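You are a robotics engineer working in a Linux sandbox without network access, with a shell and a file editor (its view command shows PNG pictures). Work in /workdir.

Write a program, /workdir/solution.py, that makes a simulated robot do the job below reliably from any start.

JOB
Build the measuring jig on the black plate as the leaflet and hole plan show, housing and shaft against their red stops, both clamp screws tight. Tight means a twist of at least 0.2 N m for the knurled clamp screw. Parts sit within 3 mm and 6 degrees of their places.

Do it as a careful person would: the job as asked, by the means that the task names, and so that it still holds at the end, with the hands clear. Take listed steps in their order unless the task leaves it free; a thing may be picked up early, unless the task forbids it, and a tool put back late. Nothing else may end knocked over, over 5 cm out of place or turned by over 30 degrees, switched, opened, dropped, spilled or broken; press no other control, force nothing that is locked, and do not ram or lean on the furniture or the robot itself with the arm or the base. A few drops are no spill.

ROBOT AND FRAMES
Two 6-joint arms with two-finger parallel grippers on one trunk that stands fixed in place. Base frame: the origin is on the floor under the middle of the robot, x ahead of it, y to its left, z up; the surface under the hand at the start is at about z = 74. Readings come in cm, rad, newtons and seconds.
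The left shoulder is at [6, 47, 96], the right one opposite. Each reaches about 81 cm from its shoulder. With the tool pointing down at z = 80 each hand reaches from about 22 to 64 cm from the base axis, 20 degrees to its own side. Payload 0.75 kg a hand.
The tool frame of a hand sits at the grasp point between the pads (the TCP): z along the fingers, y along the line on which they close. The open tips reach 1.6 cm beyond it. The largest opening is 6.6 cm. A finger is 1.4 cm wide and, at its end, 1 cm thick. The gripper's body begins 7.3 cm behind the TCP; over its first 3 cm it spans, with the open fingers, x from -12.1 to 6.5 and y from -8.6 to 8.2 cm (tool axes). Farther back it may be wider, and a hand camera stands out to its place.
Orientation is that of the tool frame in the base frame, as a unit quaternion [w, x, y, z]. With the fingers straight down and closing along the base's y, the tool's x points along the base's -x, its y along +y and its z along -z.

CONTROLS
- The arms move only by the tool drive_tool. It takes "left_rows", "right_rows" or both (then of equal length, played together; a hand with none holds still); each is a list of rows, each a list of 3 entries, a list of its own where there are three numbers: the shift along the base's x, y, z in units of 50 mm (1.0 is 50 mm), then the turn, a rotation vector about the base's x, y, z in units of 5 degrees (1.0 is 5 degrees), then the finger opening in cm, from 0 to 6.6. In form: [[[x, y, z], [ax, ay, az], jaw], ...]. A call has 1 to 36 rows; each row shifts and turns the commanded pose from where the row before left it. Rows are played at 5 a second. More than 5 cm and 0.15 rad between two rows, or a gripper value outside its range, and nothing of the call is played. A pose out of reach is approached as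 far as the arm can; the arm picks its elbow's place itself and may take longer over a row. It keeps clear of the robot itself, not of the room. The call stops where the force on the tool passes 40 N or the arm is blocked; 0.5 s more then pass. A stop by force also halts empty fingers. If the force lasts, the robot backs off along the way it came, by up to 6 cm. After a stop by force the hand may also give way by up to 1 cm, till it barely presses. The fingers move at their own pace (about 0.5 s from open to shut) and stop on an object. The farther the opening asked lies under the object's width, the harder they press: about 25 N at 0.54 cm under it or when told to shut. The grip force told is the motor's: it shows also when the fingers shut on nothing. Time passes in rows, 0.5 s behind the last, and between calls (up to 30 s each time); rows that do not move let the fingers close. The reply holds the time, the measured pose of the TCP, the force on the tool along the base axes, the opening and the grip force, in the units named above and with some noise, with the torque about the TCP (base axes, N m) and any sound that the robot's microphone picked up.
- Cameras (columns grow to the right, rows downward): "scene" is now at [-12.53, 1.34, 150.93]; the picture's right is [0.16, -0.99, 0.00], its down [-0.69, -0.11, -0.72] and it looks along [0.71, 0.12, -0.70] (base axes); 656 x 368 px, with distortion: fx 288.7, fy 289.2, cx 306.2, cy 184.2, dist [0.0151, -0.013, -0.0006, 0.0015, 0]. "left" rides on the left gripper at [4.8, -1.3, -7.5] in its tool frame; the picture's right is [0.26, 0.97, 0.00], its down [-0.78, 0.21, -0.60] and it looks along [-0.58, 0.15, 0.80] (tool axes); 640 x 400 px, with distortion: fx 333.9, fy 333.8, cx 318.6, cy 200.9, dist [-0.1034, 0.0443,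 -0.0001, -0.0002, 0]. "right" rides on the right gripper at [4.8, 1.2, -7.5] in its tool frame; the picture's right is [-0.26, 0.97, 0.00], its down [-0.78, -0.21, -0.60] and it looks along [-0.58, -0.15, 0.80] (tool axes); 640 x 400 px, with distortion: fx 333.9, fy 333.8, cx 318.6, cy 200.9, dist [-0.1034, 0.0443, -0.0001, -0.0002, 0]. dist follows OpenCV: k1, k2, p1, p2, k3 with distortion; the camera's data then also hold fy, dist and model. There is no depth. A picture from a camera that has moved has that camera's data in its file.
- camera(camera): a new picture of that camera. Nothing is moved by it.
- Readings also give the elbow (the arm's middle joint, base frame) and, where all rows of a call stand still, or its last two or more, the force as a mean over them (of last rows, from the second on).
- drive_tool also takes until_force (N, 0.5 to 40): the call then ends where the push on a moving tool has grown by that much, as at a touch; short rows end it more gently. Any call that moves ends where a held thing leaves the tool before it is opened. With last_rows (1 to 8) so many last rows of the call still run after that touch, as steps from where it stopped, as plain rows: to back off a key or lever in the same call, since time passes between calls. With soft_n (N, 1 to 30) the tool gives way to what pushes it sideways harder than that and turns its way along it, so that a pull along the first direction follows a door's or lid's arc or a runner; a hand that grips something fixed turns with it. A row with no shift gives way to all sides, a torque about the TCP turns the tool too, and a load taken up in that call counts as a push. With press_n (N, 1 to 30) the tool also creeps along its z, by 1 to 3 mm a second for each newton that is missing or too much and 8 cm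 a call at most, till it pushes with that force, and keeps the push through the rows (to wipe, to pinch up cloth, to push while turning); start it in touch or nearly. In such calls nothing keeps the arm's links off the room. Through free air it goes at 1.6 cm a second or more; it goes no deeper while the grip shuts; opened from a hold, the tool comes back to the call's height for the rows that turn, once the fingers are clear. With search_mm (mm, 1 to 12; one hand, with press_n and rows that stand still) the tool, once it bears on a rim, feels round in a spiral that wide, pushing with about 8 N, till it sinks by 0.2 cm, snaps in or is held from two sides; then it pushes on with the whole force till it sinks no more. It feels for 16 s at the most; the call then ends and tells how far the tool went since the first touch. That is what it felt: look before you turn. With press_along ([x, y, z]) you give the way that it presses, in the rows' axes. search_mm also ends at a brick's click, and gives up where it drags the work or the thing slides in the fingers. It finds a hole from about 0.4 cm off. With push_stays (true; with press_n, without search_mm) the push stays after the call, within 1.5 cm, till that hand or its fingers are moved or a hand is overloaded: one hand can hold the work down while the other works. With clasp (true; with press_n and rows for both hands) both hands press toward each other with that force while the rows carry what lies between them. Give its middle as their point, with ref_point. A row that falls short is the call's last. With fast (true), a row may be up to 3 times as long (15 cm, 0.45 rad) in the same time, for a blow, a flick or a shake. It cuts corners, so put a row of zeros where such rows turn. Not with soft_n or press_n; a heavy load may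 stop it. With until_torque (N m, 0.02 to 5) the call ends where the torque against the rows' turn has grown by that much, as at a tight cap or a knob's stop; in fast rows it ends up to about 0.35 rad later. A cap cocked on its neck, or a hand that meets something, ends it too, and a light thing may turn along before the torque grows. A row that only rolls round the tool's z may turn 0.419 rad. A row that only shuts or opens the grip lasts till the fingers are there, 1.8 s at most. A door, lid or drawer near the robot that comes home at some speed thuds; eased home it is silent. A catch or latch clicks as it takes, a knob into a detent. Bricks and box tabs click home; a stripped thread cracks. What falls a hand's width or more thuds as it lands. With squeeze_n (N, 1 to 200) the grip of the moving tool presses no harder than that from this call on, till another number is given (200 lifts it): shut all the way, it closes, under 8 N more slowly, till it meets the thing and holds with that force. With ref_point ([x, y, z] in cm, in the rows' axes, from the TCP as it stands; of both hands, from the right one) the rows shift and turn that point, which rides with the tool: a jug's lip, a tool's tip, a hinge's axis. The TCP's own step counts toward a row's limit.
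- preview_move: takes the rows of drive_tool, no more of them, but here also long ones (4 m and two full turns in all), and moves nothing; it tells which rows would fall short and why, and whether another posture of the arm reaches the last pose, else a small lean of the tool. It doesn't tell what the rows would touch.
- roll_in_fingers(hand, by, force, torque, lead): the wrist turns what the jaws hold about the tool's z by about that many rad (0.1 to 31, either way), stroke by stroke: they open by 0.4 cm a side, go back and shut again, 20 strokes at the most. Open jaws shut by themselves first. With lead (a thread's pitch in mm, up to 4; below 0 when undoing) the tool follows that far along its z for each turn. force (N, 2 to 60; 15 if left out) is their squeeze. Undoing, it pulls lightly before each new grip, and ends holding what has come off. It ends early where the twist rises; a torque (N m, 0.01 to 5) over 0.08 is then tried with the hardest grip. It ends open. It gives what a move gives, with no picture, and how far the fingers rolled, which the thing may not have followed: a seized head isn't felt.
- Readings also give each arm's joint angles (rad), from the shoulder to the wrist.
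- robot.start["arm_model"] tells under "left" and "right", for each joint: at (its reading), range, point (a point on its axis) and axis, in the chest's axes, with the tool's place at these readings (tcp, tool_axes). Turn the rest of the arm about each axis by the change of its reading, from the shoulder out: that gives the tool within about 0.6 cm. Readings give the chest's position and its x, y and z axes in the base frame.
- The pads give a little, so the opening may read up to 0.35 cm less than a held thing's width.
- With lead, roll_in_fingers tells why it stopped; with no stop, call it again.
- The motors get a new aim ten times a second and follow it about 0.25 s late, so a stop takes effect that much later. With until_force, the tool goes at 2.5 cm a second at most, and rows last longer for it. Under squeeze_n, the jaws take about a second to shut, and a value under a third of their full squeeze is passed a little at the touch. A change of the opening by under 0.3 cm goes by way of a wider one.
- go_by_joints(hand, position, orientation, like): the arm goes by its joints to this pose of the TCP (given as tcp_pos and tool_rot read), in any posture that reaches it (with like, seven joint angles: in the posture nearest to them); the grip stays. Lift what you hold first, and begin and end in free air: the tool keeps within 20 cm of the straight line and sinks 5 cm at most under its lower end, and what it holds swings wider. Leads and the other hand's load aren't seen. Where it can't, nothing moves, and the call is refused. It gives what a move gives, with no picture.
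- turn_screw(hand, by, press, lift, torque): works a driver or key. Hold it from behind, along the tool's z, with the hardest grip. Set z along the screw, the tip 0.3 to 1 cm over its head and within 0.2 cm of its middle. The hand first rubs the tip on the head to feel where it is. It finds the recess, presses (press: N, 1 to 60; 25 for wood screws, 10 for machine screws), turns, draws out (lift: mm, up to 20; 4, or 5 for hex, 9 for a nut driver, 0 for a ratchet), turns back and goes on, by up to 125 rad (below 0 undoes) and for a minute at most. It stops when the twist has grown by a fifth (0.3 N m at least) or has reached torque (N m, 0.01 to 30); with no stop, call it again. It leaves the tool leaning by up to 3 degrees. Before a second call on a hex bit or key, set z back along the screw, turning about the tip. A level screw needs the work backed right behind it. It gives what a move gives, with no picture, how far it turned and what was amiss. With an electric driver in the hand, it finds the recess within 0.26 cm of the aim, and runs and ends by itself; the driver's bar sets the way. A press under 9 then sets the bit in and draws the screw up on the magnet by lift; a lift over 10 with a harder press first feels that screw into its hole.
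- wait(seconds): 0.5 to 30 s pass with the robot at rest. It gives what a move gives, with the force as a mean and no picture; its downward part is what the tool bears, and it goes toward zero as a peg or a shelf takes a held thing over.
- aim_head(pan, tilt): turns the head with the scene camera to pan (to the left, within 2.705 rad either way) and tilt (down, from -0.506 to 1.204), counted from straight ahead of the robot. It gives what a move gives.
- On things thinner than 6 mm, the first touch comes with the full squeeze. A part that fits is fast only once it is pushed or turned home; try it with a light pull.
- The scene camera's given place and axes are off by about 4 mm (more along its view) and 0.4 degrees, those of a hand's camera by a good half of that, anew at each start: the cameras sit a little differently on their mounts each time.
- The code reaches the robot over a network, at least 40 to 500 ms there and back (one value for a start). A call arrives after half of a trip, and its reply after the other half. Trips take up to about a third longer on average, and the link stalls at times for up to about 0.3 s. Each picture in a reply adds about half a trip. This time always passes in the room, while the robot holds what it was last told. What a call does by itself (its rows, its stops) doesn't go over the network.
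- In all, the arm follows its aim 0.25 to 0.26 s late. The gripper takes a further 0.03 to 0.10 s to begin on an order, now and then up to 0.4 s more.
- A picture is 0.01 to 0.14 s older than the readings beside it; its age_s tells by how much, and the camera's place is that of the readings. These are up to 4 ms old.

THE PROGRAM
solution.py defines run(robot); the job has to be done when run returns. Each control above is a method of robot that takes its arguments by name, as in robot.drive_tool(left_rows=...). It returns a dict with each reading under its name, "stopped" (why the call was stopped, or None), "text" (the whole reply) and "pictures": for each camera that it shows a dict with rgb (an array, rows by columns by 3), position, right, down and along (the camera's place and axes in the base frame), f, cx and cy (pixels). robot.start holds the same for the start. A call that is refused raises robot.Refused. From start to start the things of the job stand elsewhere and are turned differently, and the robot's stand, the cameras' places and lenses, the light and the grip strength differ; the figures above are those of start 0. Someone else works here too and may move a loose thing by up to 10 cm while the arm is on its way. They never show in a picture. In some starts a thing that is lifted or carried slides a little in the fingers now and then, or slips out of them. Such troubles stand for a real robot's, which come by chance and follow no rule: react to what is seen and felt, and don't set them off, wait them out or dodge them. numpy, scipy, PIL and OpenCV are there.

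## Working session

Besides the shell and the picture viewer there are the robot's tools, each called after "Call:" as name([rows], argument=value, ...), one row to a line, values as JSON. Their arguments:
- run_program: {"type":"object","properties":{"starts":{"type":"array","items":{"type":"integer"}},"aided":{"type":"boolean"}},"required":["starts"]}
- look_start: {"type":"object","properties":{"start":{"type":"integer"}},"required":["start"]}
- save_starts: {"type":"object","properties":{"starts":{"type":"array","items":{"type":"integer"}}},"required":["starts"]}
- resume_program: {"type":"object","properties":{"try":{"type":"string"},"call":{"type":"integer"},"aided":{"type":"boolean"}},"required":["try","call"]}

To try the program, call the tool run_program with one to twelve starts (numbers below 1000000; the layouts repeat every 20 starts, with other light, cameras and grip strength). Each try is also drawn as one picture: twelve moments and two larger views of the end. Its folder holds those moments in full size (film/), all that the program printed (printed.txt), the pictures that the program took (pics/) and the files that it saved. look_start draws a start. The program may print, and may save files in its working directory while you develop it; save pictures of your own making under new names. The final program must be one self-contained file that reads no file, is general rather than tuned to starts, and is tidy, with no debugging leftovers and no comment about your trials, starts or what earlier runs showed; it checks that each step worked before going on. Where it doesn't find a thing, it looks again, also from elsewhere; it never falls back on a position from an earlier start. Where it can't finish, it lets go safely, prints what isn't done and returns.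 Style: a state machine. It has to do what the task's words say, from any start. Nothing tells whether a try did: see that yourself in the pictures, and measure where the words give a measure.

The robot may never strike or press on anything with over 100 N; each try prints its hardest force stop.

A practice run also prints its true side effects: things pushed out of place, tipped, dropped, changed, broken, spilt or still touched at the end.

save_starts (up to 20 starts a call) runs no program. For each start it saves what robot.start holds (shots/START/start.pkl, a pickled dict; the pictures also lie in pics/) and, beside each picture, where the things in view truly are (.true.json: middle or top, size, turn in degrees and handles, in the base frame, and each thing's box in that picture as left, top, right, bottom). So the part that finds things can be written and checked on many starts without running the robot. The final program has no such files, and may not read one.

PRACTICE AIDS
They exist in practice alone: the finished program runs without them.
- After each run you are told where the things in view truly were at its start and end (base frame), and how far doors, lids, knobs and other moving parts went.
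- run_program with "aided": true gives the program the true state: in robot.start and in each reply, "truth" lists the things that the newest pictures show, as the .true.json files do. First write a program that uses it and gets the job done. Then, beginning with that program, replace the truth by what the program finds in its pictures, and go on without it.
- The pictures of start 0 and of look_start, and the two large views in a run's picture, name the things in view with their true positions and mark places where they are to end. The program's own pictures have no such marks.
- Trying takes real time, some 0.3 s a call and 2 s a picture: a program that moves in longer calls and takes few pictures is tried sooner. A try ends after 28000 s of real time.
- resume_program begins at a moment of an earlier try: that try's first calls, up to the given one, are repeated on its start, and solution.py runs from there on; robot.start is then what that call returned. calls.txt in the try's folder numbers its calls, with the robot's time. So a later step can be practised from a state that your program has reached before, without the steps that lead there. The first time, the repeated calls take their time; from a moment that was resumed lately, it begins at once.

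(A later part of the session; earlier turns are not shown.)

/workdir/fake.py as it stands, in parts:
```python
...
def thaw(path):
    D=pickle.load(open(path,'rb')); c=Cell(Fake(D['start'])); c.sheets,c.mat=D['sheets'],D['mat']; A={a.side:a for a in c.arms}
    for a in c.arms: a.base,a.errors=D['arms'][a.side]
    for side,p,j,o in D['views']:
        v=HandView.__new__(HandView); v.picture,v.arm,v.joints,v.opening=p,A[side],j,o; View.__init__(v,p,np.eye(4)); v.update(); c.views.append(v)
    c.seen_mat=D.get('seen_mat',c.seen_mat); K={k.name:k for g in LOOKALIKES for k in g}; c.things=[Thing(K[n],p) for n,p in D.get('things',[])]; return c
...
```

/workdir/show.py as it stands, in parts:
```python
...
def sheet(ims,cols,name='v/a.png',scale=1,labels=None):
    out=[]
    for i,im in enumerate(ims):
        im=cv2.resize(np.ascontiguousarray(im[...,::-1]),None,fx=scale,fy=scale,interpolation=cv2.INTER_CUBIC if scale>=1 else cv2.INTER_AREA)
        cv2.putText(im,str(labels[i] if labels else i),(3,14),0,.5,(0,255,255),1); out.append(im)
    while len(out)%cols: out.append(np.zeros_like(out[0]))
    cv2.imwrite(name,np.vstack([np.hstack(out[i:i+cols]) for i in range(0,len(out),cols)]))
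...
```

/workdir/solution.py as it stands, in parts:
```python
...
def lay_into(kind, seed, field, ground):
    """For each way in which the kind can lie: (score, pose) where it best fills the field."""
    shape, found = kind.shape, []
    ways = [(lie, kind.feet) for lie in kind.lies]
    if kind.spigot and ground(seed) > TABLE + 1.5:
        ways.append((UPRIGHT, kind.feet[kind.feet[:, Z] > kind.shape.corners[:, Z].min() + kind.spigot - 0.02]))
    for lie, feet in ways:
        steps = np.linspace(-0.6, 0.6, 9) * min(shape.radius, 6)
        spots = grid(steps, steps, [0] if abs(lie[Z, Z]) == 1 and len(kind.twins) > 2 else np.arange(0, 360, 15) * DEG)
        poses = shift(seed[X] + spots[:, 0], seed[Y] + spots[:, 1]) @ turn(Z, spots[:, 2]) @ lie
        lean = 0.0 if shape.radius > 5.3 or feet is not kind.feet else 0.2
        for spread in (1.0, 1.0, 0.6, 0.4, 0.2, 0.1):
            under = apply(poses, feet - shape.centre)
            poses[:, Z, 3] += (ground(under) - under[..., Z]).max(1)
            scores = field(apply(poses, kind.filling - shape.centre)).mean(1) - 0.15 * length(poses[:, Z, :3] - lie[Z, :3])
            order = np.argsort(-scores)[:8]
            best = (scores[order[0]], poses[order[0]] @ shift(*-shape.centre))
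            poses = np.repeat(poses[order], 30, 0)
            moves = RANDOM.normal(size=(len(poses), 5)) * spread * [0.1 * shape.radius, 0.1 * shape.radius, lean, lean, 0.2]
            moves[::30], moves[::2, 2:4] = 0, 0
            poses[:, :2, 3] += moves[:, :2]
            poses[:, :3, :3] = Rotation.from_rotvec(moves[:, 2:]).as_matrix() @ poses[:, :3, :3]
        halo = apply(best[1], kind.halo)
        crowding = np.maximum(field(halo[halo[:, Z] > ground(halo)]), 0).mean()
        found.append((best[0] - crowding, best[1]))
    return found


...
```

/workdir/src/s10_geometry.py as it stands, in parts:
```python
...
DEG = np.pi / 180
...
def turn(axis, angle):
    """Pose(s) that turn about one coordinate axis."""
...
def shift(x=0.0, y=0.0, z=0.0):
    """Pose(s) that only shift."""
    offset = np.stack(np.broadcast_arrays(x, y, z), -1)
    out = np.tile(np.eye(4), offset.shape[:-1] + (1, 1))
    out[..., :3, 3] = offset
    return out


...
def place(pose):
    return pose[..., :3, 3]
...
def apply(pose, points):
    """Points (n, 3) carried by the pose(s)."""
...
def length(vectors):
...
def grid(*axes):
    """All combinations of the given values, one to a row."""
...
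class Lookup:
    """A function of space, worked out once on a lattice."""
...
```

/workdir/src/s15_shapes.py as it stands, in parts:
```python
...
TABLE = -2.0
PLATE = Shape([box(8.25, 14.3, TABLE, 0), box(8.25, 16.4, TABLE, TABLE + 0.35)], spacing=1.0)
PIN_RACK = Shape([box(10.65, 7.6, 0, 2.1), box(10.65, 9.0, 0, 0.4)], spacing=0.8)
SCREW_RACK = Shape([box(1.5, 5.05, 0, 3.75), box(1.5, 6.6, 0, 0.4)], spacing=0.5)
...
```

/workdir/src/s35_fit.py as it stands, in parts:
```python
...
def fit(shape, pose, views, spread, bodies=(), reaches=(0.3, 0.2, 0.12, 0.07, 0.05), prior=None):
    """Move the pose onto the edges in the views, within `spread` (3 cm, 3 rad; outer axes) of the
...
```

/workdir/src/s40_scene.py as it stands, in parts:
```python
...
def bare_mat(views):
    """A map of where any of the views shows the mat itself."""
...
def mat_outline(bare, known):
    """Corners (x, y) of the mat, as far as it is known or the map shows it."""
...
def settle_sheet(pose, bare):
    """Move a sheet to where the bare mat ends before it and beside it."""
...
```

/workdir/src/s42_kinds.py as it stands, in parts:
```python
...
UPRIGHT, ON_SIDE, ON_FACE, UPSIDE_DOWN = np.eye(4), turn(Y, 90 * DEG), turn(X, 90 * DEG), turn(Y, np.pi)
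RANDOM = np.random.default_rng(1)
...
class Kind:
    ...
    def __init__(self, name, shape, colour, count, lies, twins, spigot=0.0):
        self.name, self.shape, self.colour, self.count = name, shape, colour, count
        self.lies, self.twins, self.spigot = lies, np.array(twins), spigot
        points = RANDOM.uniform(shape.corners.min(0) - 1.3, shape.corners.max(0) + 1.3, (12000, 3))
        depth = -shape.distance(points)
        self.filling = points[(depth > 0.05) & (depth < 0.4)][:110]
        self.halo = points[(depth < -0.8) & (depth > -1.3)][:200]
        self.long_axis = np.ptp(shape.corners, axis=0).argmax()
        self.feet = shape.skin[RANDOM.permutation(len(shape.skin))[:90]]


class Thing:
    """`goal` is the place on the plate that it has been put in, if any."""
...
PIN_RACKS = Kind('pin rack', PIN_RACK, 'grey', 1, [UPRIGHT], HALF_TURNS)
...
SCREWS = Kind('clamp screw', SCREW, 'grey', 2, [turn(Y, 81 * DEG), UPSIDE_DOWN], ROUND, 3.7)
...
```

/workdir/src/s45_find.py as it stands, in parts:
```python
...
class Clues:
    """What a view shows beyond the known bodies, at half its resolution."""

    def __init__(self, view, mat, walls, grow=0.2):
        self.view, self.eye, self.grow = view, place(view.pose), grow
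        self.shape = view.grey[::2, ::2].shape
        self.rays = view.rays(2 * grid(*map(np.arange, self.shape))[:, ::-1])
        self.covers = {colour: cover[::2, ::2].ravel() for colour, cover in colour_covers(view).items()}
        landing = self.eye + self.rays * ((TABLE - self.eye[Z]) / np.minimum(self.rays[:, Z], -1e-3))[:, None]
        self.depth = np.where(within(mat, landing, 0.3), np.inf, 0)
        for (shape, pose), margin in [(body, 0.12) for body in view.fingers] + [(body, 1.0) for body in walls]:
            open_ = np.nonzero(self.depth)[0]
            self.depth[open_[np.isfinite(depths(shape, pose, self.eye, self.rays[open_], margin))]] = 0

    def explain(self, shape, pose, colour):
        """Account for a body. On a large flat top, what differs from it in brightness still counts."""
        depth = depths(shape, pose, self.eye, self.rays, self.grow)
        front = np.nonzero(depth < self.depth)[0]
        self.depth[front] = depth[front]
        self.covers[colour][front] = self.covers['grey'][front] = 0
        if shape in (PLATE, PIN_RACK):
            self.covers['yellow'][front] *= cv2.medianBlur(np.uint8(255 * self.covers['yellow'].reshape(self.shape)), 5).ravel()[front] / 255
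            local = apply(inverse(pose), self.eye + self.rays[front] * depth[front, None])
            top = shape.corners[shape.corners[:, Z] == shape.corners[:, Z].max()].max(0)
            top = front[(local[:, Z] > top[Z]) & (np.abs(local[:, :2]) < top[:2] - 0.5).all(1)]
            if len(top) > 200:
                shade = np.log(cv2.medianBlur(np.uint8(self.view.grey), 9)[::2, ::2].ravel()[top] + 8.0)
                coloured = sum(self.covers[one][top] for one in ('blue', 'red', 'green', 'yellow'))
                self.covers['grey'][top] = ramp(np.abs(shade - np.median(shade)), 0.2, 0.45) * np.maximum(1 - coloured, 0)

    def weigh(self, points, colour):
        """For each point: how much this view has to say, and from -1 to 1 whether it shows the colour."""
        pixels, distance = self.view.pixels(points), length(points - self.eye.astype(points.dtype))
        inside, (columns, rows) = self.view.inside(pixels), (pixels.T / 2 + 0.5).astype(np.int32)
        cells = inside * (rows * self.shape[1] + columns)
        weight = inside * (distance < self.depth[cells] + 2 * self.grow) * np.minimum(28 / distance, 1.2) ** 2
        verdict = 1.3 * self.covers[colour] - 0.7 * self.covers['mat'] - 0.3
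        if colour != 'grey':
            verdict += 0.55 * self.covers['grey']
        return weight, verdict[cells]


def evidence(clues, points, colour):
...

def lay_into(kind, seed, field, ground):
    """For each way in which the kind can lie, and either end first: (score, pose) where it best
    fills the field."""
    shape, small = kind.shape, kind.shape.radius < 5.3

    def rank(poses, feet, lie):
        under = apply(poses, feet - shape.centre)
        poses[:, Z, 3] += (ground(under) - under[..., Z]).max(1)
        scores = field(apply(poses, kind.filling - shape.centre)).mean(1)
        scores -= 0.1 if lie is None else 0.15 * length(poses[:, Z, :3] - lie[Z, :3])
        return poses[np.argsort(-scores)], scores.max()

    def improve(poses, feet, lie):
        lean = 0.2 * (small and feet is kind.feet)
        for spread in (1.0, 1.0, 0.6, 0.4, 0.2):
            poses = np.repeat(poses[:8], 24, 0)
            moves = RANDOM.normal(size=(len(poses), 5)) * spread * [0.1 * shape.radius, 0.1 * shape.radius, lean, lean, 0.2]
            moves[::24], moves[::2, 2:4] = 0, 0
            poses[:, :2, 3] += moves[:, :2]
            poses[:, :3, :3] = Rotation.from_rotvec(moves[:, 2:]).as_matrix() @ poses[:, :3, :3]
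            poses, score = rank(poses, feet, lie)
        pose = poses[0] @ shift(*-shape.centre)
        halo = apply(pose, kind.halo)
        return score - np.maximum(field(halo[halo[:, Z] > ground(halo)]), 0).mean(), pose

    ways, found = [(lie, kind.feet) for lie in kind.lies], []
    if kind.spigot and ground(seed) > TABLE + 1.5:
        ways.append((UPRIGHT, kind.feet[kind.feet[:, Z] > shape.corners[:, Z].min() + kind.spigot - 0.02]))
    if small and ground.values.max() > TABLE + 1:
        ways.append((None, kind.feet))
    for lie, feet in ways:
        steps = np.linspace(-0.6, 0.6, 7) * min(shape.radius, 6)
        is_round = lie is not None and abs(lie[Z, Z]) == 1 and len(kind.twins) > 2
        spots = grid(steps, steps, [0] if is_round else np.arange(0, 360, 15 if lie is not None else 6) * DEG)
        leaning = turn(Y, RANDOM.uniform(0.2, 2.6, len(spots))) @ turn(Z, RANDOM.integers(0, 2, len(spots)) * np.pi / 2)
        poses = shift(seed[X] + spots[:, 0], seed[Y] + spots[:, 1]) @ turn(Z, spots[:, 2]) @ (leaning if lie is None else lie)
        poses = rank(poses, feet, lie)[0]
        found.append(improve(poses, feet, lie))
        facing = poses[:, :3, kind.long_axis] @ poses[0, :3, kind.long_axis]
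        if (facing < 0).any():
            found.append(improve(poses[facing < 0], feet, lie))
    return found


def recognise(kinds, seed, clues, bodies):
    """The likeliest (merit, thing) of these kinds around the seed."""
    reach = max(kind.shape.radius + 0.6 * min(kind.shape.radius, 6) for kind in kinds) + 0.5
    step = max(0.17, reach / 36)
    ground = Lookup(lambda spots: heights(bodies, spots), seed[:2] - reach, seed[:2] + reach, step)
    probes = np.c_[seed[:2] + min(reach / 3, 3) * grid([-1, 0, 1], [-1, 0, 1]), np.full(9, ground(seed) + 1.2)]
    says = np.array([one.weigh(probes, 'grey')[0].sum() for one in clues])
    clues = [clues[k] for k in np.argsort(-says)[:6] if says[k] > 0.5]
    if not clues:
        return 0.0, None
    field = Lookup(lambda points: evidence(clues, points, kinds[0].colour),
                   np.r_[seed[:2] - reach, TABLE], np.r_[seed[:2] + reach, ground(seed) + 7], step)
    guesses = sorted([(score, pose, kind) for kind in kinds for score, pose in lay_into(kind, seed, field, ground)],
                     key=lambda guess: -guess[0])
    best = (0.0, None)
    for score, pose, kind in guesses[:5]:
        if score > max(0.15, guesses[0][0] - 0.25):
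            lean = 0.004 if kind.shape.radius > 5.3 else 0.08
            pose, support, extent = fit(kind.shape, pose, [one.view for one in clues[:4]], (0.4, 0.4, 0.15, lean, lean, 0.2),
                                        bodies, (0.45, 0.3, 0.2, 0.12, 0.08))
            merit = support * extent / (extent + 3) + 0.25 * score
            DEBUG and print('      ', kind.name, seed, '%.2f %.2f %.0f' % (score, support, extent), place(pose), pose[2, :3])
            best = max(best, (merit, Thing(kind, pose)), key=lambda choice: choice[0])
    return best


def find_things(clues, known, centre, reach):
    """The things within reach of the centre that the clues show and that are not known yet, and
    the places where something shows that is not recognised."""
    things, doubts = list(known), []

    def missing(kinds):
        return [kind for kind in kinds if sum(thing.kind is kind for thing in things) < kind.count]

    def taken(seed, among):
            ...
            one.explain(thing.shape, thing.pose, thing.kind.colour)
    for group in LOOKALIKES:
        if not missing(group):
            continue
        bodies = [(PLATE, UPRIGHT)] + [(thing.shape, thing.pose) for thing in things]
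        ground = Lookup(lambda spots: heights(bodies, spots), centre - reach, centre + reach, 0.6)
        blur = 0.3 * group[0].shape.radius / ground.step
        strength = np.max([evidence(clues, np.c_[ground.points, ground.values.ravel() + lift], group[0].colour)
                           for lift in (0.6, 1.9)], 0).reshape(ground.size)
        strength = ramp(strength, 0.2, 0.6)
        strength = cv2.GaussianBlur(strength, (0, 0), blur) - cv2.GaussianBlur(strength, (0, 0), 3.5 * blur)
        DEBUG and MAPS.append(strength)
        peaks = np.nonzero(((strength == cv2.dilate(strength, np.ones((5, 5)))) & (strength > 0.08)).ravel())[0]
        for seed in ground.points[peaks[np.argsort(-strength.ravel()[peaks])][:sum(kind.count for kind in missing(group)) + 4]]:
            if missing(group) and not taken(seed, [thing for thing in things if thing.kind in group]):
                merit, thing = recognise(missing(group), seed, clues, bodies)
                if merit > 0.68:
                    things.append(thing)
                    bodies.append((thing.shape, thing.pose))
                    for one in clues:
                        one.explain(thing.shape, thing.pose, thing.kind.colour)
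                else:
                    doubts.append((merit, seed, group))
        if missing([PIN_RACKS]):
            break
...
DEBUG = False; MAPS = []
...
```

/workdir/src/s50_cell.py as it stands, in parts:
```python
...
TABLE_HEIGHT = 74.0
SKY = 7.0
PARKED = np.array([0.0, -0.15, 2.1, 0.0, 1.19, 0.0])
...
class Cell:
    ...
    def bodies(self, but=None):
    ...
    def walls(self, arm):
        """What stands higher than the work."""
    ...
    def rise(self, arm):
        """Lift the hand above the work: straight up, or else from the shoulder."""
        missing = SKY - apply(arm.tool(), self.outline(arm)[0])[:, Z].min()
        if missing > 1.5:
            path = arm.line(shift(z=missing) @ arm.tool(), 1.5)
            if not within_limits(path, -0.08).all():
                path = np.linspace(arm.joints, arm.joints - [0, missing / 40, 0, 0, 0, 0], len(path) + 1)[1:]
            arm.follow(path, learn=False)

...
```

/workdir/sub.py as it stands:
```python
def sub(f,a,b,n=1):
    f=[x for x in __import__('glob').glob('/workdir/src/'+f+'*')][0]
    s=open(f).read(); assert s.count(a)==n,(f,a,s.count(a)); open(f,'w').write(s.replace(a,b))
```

```bash
cd /workdir && python3 - <<'E'
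from sub import sub
sub('s45','''        scores = field(apply(poses, kind.filling - shape.centre)).mean(1)
''','''        scores = field(apply(poses, kind.filling - shape.centre)).mean(1)
        scores -= np.maximum(field(apply(poses, kind.halo - shape.centre)), 0).mean(1)
''')
sub('s45','''        return poses[np.argsort(-scores)], scores.max()
''','''        order = np.argsort(-scores)
        return poses[order], scores[order]
''')
sub('s45','''            poses, score = rank(poses, feet, lie)
        pose = poses[0] @ shift(*-shape.centre)
        halo = apply(pose, kind.halo)
        return score - np.maximum(field(halo[halo[:, Z] > ground(halo)]), 0).mean(), pose
''','''            poses, scores = rank(poses, feet, lie)
        return scores[0], poses[0] @ shift(*-shape.centre)
''')
sub('s45','''        poses = rank(poses, feet, lie)[0]
        found.append(improve(poses, feet, lie))
        facing = poses[:, :3, kind.long_axis] @ poses[0, :3, kind.long_axis]
        if (facing < 0).any():
            found.append(improve(poses[facing < 0], feet, lie))
''','''        poses, scores = rank(poses, feet, lie)
        poses = poses[scores > max(scores[0] - 0.3, -0.1)]
        for _ in range(4 if lie is not None else 2):
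            if len(poses):
                alike = np.einsum('pij,tij->pt', poses[:, :3, :3], poses[0, :3, :3] @ kind.twins[:, :3, :3]).max(1) > 2.2
                found.append(improve(poses[alike], feet, lie))
                poses = poses[~alike]
''')
sub('s45','''    """For each way in which the kind can lie, and either end first: (score, pose) where it best
    fills the field."""''','''    """The (score, pose) at which the kind best fills the field, for each way to lie and to face."""''')
sub('s42',"        self.long_axis = np.ptp(shape.corners, axis=0).argmax()\n","")
sub('s42',"points[(depth < -0.8) & (depth > -1.3)][:200]","points[(depth < -0.3) & (depth > -1.0)][:90]")
sub('s42',"[:110]","[:90]")
sub('s42',"[:90]]","[:70]]")
sub('s45','''    field = Lookup(lambda points: evidence(clues, points, kinds[0].colour),
                   np.r_[seed[:2] - reach, TABLE], np.r_[seed[:2] + reach, ground(seed) + 7], step)
''','''    field = Lookup(lambda points: evidence(clues, points, kinds[0].colour) * (points[:, Z] > ground(points) - step / 2),
                   np.r_[seed[:2] - reach, TABLE - step], np.r_[seed[:2] + reach, ground(seed) + 7], step)
''')
s=open('src/s45_find.py').read()
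a=s.index('    best = (0.0, None)'); b=s.index('def find_things')
s=s[:a]+'''    guesses = [guess for guess in guesses[:10] if guess[0] > max(0.1, guesses[0][0] - 0.25)]
    views, results = [one.view for one in clues], []
    for stage, count in enumerate((10, 3)):
        results = []
        for score, pose, kind in guesses[:count]:
            lean = 0.004 if kind.shape.radius > 5.3 else 0.08
            reaches = (0.3, 0.2, 0.12, 0.08) if stage else (0.35 + 0.05 * kind.shape.radius, 0.35, 0.25, 0.2)
            pose, support, extent = fit(kind.shape, pose, views[:3 + 2 * stage], (0.4, 0.4, 0.15, lean, lean, 0.3), bodies, reaches)
            DEBUG and print('      ', kind.name, seed, '%.2f %.2f %.0f' % (score, support, extent), place(pose), pose[2, :3], stage)
            results.append((support * extent / (extent + 3) + 0.25 * score, score, pose, kind))
        results.sort(key=lambda result: -result[0])
        guesses = [result[1:] for result in results if result[0] > max(0.45, results[0][0] - 0.15)]
    return (results[0][0], Thing(results[0][3], results[0][2])) if results else (0.0, None)


'''+s[b:]
open('src/s45_find.py','w').write(s)
sub('s45','merit > 0.68','merit > 0.66')
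E
export OPENBLAS_NUM_THREADS=1; python3 t.py 7,12,0,1,3,10 20 > a.txt & python3 t.py 18,11,2,6,16,17 22; wait; cat a.txt; cat > t2.py <<'E'
from fake import *
c=thaw('runs/013_start12/cell.pkl')
V=[v for v in c.views if v.arm.side=='right'][5:]
sheet([v.rgb for v in V],3,'v/a.png',.8)
E
python3 t2.py
```

```text
18 21 cpu 20 [] ['screw[ 16. -20.] 80', 'screw[  1. -25.] 80'] []
11 21 cpu 19 [] ['screw[ 12. -37.] 82', 'screw[ 16. -18.] 82'] []
2 21 cpu 18 [] ['screw[ 13. -34.] 85', 'screw[  3. -31.] 81'] []
6 20 cpu 16 ['vee block'] ['screw[ 16. -36.] 82', 'screw[  3. -25.] 81'] [[-17.0, 20.0], [7.0, 13.0]]
16 21 cpu 16 [] ['screw[  8. -32.] 80', 'screw[17. -9.] 82', ('vee block', 'steel vee block', array([ 0.18, -0.21,  0.12]))] []
17 0 cpu 3 ['pin rack', 'housing', 'cradle', 'screw rack', 'stop pin', 'rest post', 'heel post', 'shaft', 'strap', 'housing', 'cradle', 'screw rack', 'reference ball', 'clamp screw', 'vee block'] [] [[0.0, 29.0], [14.0, -26.0], [-13.0, -28.0]]
7 20 cpu 23 ['clamp screw'] ['screw[ 14. -35.] 83'] [[14.0, -24.0], [-15.0, -16.0], [-17.0, -47.0]]
12 20 cpu 15 ['clamp screw'] ['screw[  3. -24.] 81'] [[-19.0, -53.0], [22.0, 2.0], [7.0, -62.0]]
0 21 cpu 17 [] ['screw[ 18. -32.] 81', 'screw[ -3. -18.] 82'] []
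1 21 cpu 17 [] ['screw[  4. -23.] 81', 'screw[  4. -32.] 81'] []
3 21 cpu 15 [] ['screw[ 15. -15.] 82', 'screw[  6. -24.] 81'] []
10 21 cpu 16 [] ['screw[  3. -26.] 81', 'screw[ 15. -28.] 82'] []
```

View /workdir/v/a.png

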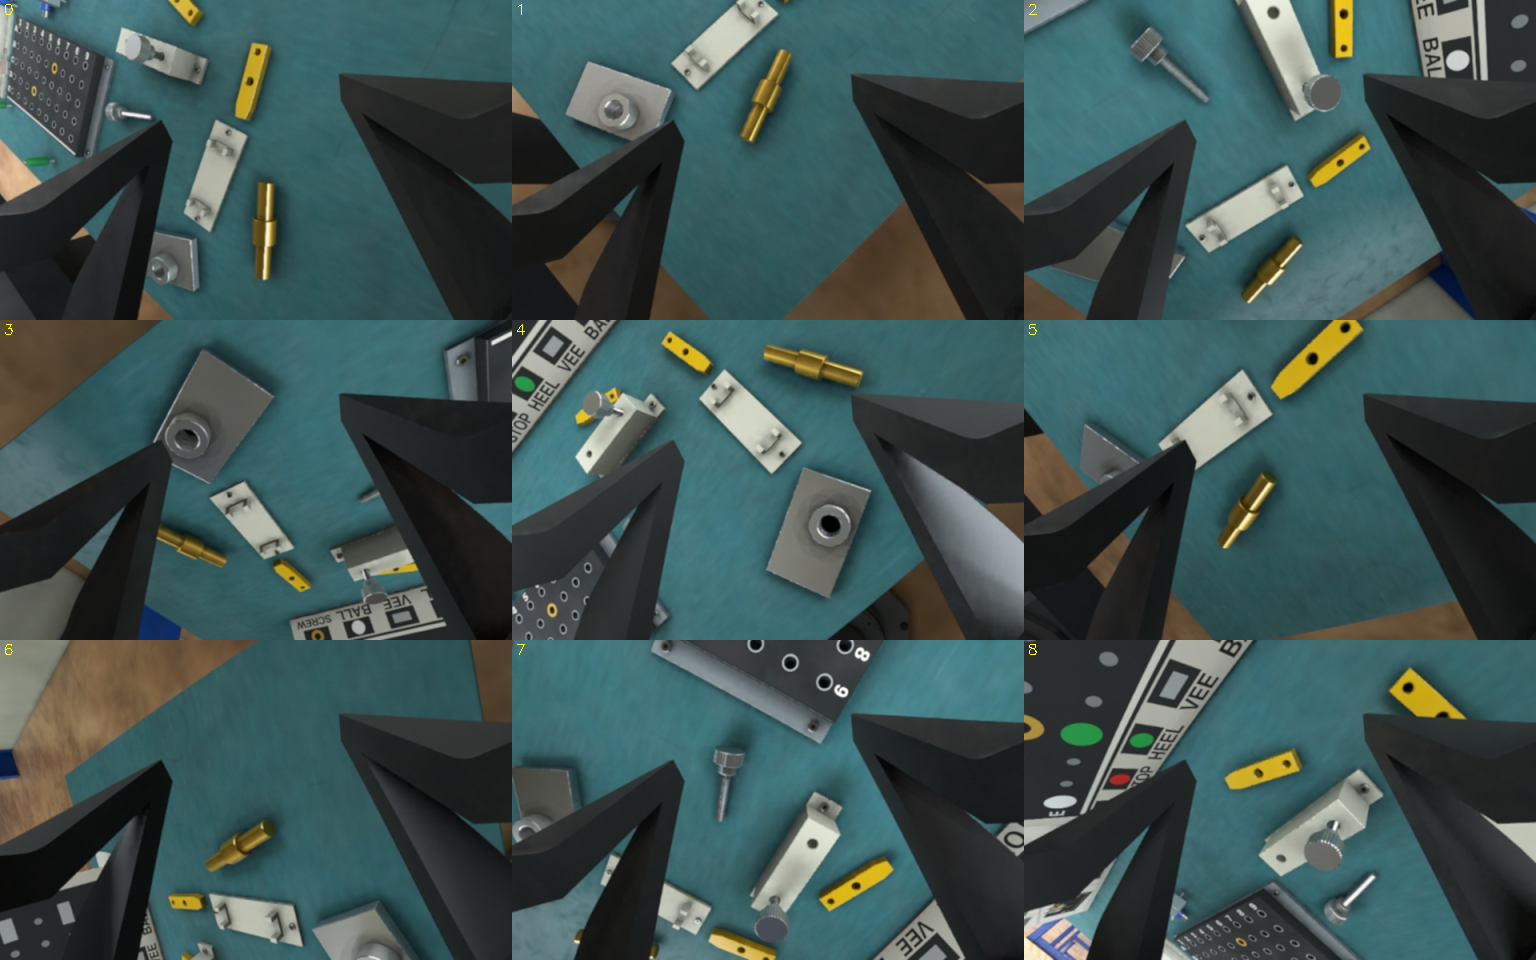

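```bash
cd /workdir && export OPENBLAS_NUM_THREADS=1; python3 t.py 7 26 d | grep "\[ 1[345].* -2[345]\...\?\] " | cut -c6-100 > a.txt &  python3 t.py 17 22 d | grep "pin rack \[" | cut -c6-100; wait; cat a.txt
```

```text
  pin rack [ 0.  29.4] 0.61 0.88 170 [-0.   30.05 -2.13] [-0.  0.  1.] 0
  pin rack [ 0.  29.4] 0.54 0.12 143 [ 0.99 29.73 -1.73] [0. 0. 1.] 0
  pin rack [ 0.  29.4] 0.61 0.83 285 [-0.   30.09 -2.09] [-0. -0.  1.] 1
  clamp screw [ 14.4 -24.6] 0.13 0.21 42 [ 14.24 -24.49  -0.08] [ 0.02  0.04 -1.  ] 0
  clamp screw [ 14.4 -24.6] 0.13 0.24 45 [ 14.39 -24.82   0.42] [ 0.    0.66 -0.75] 0
```

```bash
cd /workdir && python3 - <<'E'
from sub import sub
s=open('src/s45_find.py').read()
a=s.index('def lay_into'); b=s.index('def recognise')
s=s[:a]+'''def lay_into(kind, seed, field, ground):
    """The (score, pose) at which the kind best fills the field, for each way to lie and to face.
    A small thing close to a higher one may also lean or hang at any angle."""
    shape, small, found = kind.shape, kind.shape.radius < 5.3, []

    def rank(poses, feet, lie):
        if lie is not None:
            under = apply(poses, feet - shape.centre)
            poses[:, Z, 3] += (ground(under) - under[..., Z]).max(1)
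        scores = field(apply(poses, kind.filling - shape.centre)).mean(1)
        scores -= np.maximum(field(apply(poses, kind.halo - shape.centre)), 0).mean(1)
        scores -= 0.08 if lie is None else 0.15 * length(poses[:, Z, :3] - lie[Z, :3])
        order = np.argsort(-scores)
        return poses[order], scores[order]

    def improve(poses, feet, lie):
        lean = 0.2 * (small and feet is kind.feet)
        for spread in (1.0, 1.0, 0.6, 0.4, 0.2) if lie is not None and small else (1.4, 1.0, 1.0, 0.7, 0.5, 0.4, 0.3, 0.2, 0.1):
            poses = np.repeat(poses[:8], 24, 0)
            moves = RANDOM.normal(size=(len(poses), 6)) * spread * np.r_[np.full(3, 0.1 * shape.radius), lean, lean, 0.2]
            moves[::24], moves[::2, 3:5], moves[::3, 5] = 0, 0, 0
            poses[:, :3, 3] += moves[:, :3]
            poses[:, :3, :3] = Rotation.from_rotvec(moves[:, 3:]).as_matrix() @ poses[:, :3, :3]
            poses, scores = rank(poses, feet, lie)
        return scores[0], poses[0] @ shift(*-shape.centre)

    ways = [(lie, kind.feet) for lie in kind.lies]
    if kind.spigot and ground(seed) > TABLE + 1.5:
        ways.append((UPRIGHT, kind.feet[kind.feet[:, Z] > shape.corners[:, Z].min() + kind.spigot - 0.02]))
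    filled = field.points[(field.values.ravel() > 0.6 * field.values.max()) & (length(field.points[:, :2] - seed) < 2)]
    if small and ground.values.max() > TABLE + 1 and len(filled):
        ways.append((None, kind.feet))
    for lie, feet in ways:
        if lie is None:
            poses = shift(*RANDOM.choice(filled, 2000).T)
            poses[:, :3, :3] = Rotation.from_quat(RANDOM.normal(size=(2000, 4))).as_matrix()
            poses = poses @ shift(*(shape.centre - RANDOM.choice(kind.filling, 2000)).T)
        else:
            steps = np.linspace(-0.6, 0.6, 7) * min(shape.radius, 6)
            spots = grid(steps, steps, [0] if abs(lie[Z, Z]) == 1 and len(kind.twins) > 2 else np.arange(0, 360, 15) * DEG)
            poses = shift(seed[X] + spots[:, 0], seed[Y] + spots[:, 1]) @ turn(Z, spots[:, 2]) @ lie
        poses, scores = rank(poses, feet, lie)
        poses = poses[scores > max(scores[0] - 0.3, -0.1)]
        for _ in range(4):
            if len(poses):
                alike = np.einsum('pij,tij->pt', poses[:, :3, :3], poses[0, :3, :3] @ kind.twins[:, :3, :3]).max(1) > 2.2
                found.append(improve(poses[alike], feet, lie))
                poses = poses[~alike]
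    return found


'''+s[b:]
open('src/s45_find.py','w').write(s)
sub('s45','''(0.35 + 0.05 * kind.shape.radius, 0.35, 0.25, 0.2)''','''np.geomspace(0.3 + 0.08 * kind.shape.radius, 0.2, 4 if lean > 0.01 else 8)''')
sub('s45','''np.r_[seed[:2] + reach, ground(seed) + 7]''','''np.r_[seed[:2] + reach, min(ground.values.max() + 7, 8)]''')
sub('s45','''for lift in (0.6, 1.9)]''','''for lift in (0.6, 1.9, 4.0, 6.0)[:4 if SCREWS in missing(group) else 2]]''')
sub('s45','''        if shape in (PLATE, PIN_RACK):''','''        self.backed[front] = True
        if shape in (PLATE, PIN_RACK, SCREW_RACK):''')
sub('s45','''                coloured = sum(''','''                self.backed[top] = False
                coloured = sum(''')
sub('s45','''        self.depth = np.where(within''','''        self.backed = np.zeros(len(self.rays), bool)
        self.depth = np.where(within''')
sub('s45','''        if colour != 'grey':
            verdict += 0.55 * self.covers['grey']
''','''        if colour == 'grey':
            weight *= 1 - 0.75 * self.backed[cells]
        else:
            verdict += 0.55 * self.covers['grey']
''')
sub('s45','''    """What a view shows beyond the known bodies, at half its resolution."""''','''    """What a view shows beyond the known bodies, at half its resolution. Where one of them is the
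    background (`backed`), a grey thing cannot be told from it."""''')
sub('s50','SKY = 7.0','SKY = 9.0')
sub('s50','if missing > 1.5:','if missing > 1.0:')
E
export OPENBLAS_NUM_THREADS=1; python3 t.py 7,12,0,1,3,10 20 > a.txt & python3 t.py 18,11,2,6,16,17 22; wait; cat a.txt
```

```text
18 21 cpu 23 [] ['screw[ 16. -20.] 80', 'screw[  1. -25.] 80'] []
11 21 cpu 24 [] ['screw[ 12. -37.] 82', 'screw[ 16. -18.] 82'] []
2 0 cpu 4 ['pin rack', 'housing', 'cradle', 'screw rack', 'stop pin', 'rest post', 'heel post', 'shaft', 'strap', 'housing', 'cradle', 'screw rack', 'reference ball', 'clamp screw', 'vee block'] [] [[-1.0, 30.0], [-11.0, -24.0], [12.0, -27.0]]
6 20 cpu 20 ['vee block'] ['screw[ 16. -36.] 82', 'screw[  3. -25.] 81'] [[-16.0, 20.0], [5.0, 25.0], [0.0, 42.0]]
16 21 cpu 20 [] ['screw[  8. -32.] 80', 'screw[17. -9.] 82'] []
17 21 cpu 18 [] [('strap', 'yellow clamp strap', array([ 0.28, -0.  , -0.14])), 'screw[  1. -21.] 82', 'screw[  7. -30.] 81'] []
7 20 cpu 24 ['clamp screw'] ['screw[ 14. -35.] 83'] [[-15.0, -16.0], [-17.0, -47.0], [-16.0, 16.0]]
12 21 cpu 25 [] ['screw[  3. -24.] 81', 'screw[ 11. -29.] 5'] []
0 21 cpu 22 [] ['screw[ 18. -32.] 81', 'screw[ -3. -18.] 82'] []
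1 21 cpu 20 [] ['screw[  4. -23.] 80', 'screw[  4. -32.] 81'] []
3 21 cpu 16 [] ['screw[ 15. -15.] 82', 'screw[  6. -24.] 81'] []
10 21 cpu 16 [] ['screw[  3. -26.] 81', 'screw[ 15. -28.] 81'] []
```

```bash
cd /workdir && cat > t2.py <<'E'
from fake import *
import dv
c=thaw('runs/012_start2/cell.pkl'); V=c.views
b=bare_mat(V); c.sheets=[settle_sheet(s,b) for s in c.sheets]; m=mat_outline(b,PLATE.corners[:,:2])
cl=[Clues(v,m,c.walls(v.arm)) for v in V]
for x in cl: x.explain(PLATE,UPRIGHT,'grey')
f0=dv.fit
def f(shape,pose,*a):
    o=f0(shape,pose,*a); print('   ',place(pose),'%.3f'%np.arctan2(pose[1,0],pose[0,0]),'->',place(o[0]),'%.3f %.2f'%(np.arctan2(o[0][1,0],o[0][0,0]),o[1])); return o
dv.fit=f
for i in range(4): print(recognise([PIN_RACKS],np.array([-1,30.]),cl,[(PLATE,UPRIGHT)])[0])
dv.fit=f0
c=thaw('runs/013_start7/cell.pkl'); V=c.views[:26]; dv.DEBUG=True
cl=[Clues(v,c.seen_mat,c.walls(v.arm)) for v in V]
for x in cl:
    for s,p in c.bodies(): x.explain(s,p,'grey')
for i in range(2): print(recognise([SCREWS],np.array([14,-24.5]),cl,c.bodies())[0])
at=np.array([13,-24.5,2]); S=sorted(cl,key=lambda x:-x.weigh(at[None],'blue')[0][0])[:6]
ims=[]
for x in S:
    w=(x.depth>0)*(1-.75*x.backed); g=x.covers['grey']*w
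    ims+=[np.dstack([g*255,x.covers['mat']*120*w,(1-w)*150]).reshape(x.shape+(3,)).astype(np.uint8)]
sheet(ims,3,'v/a.png',1.5)
E
python3 t2.py | cut -c1-110
```

```text
    [-0.46 30.98 -2.  ] -0.073 -> [ 0.02 30.01 -2.14] -0.001 0.85
    [-0.49 31.   -2.  ] -0.069 -> [ 0.02 30.01 -2.14] -0.001 0.85
    [ 0.02 30.01 -2.14] -0.001 -> [ 0.01 29.99 -2.07] -0.001 0.80
    [ 0.02 30.01 -2.14] -0.001 -> [ 0.01 29.99 -2.07] -0.001 0.81
0.9386812637246463
    [-0.43 31.02 -2.  ] -0.073 -> [ 0.02 30.01 -2.14] -0.001 0.85
    [ 2.02 29.72 -2.  ] 1.146 -> [ 1.37 29.17 -1.94] 1.145 0.13
    [ 0.02 30.01 -2.14] -0.001 -> [ 0.01 29.99 -2.07] -0.001 0.80
0.938007435914151
    [-0.46 31.33 -2.  ] -0.107 -> [ 0.03 30.02 -2.15] -0.001 0.85
    [ 2.29 29.73 -2.  ] 1.143 -> [ 1.6  29.15 -1.82] 1.166 0.11
    [ 0.03 30.02 -2.15] -0.001 -> [ 0.01 29.99 -2.07] -0.001 0.81
0.9391674497089412
    [-0.52 31.31 -2.  ] -0.087 -> [ 0.03 30.02 -2.15] -0.001 0.86
    [-0.61 29.6  -2.  ] 0.807 -> [ 0.08 29.97 -2.37] 0.764 0.11
    [ 0.03 30.02 -2.15] -0.001 -> [ 0.01 29.99 -2.07] -0.001 0.81
0.9396171542863196
       clamp screw [ 14.  -24.5] 0.60 0.36 49 [ 11.94 -25.27   3.07] [-0.97 -0.02  0.25] 0
       clamp screw [ 14.  -24.5] 0.59 0.51 37 [ 12.17 -25.25   2.84] [-0.89  0.19  0.41] 0
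       clamp screw [ 14.  -24.5] 0.59 0.27 60 [ 12.15 -27.55   3.13] [0.91 0.32 0.27] 0
       clamp screw [ 14.  -24.5] 0.56 0.38 43 [ 12.81 -26.85   4.68] [ 0.31 -0.02 -0.95] 0
       clamp screw [ 14.  -24.5] 0.55 0.46 41 [ 11.93 -25.38   2.82] [-0.66  0.61  0.44] 0
       clamp screw [ 14.  -24.5] 0.54 0.41 47 [ 12.64 -26.81   4.58] [ 0.05  0.27 -0.96] 0
       clamp screw [ 14.  -24.5] 0.53 0.38 50 [ 13.68 -26.2    3.15] [-0.97 -0.    0.23] 0
       clamp screw [ 14.  -24.5] 0.59 0.49 56 [ 12.18 -25.26   2.87] [-0.89  0.19  0.41] 1
       clamp screw [ 14.  -24.5] 0.55 0.44 57 [ 11.92 -25.34   2.72] [-0.66  0.61  0.44] 1
       clamp screw [ 14.  -24.5] 0.54 0.41 68 [ 12.67 -26.86   4.67] [ 0.04  0.27 -0.96] 1
0.6121322781413789
       clamp screw [ 14.  -24.5] 0.58 0.30 51 [ 12.27 -25.3    3.28] [-0.94  0.14  0.3 ] 0
       clamp screw [ 14.  -24.5] 0.57 0.43 43 [ 12.31 -27.04   4.61] [ 0.18 -0.4  -0.9 ] 0
       clamp screw [ 14.  -24.5] 0.56 0.33 36 [ 11.99 -27.12   2.71] [-0.47 -0.44  0.77] 0
       clamp screw [ 14.  -24.5] 0.55 0.30 53 [ 12.52 -27.34   2.65] [0.72 0.45 0.53] 0
       clamp screw [ 14.  -24.5] 0.55 0.42 31 [ 12.49 -25.56   2.61] [-0.61 -0.04  0.79] 0
       clamp screw [ 14.  -24.5] 0.54 0.38 50 [ 13.68 -26.18   3.12] [-0.97 -0.02  0.23] 0
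       clamp screw [ 14.  -24.5] 0.53 0.33 49 [ 12.67 -26.51   4.38] [ 0.13  0.07 -0.99] 0
       clamp screw [ 14.  -24.5] 0.57 0.41 65 [ 12.33 -27.11   4.76] [ 0.19 -0.4  -0.9 ] 1
       clamp screw [ 14.  -24.5] 0.55 0.38 42 [ 12.46 -25.53   2.57] [-0.6  -0.04  0.8 ] 1
       clamp screw [ 14.  -24.5] 0.54 0.34 71 [ 13.67 -26.26   3.23] [-0.97 -0.01  0.26] 1
0.5326530886814631
```

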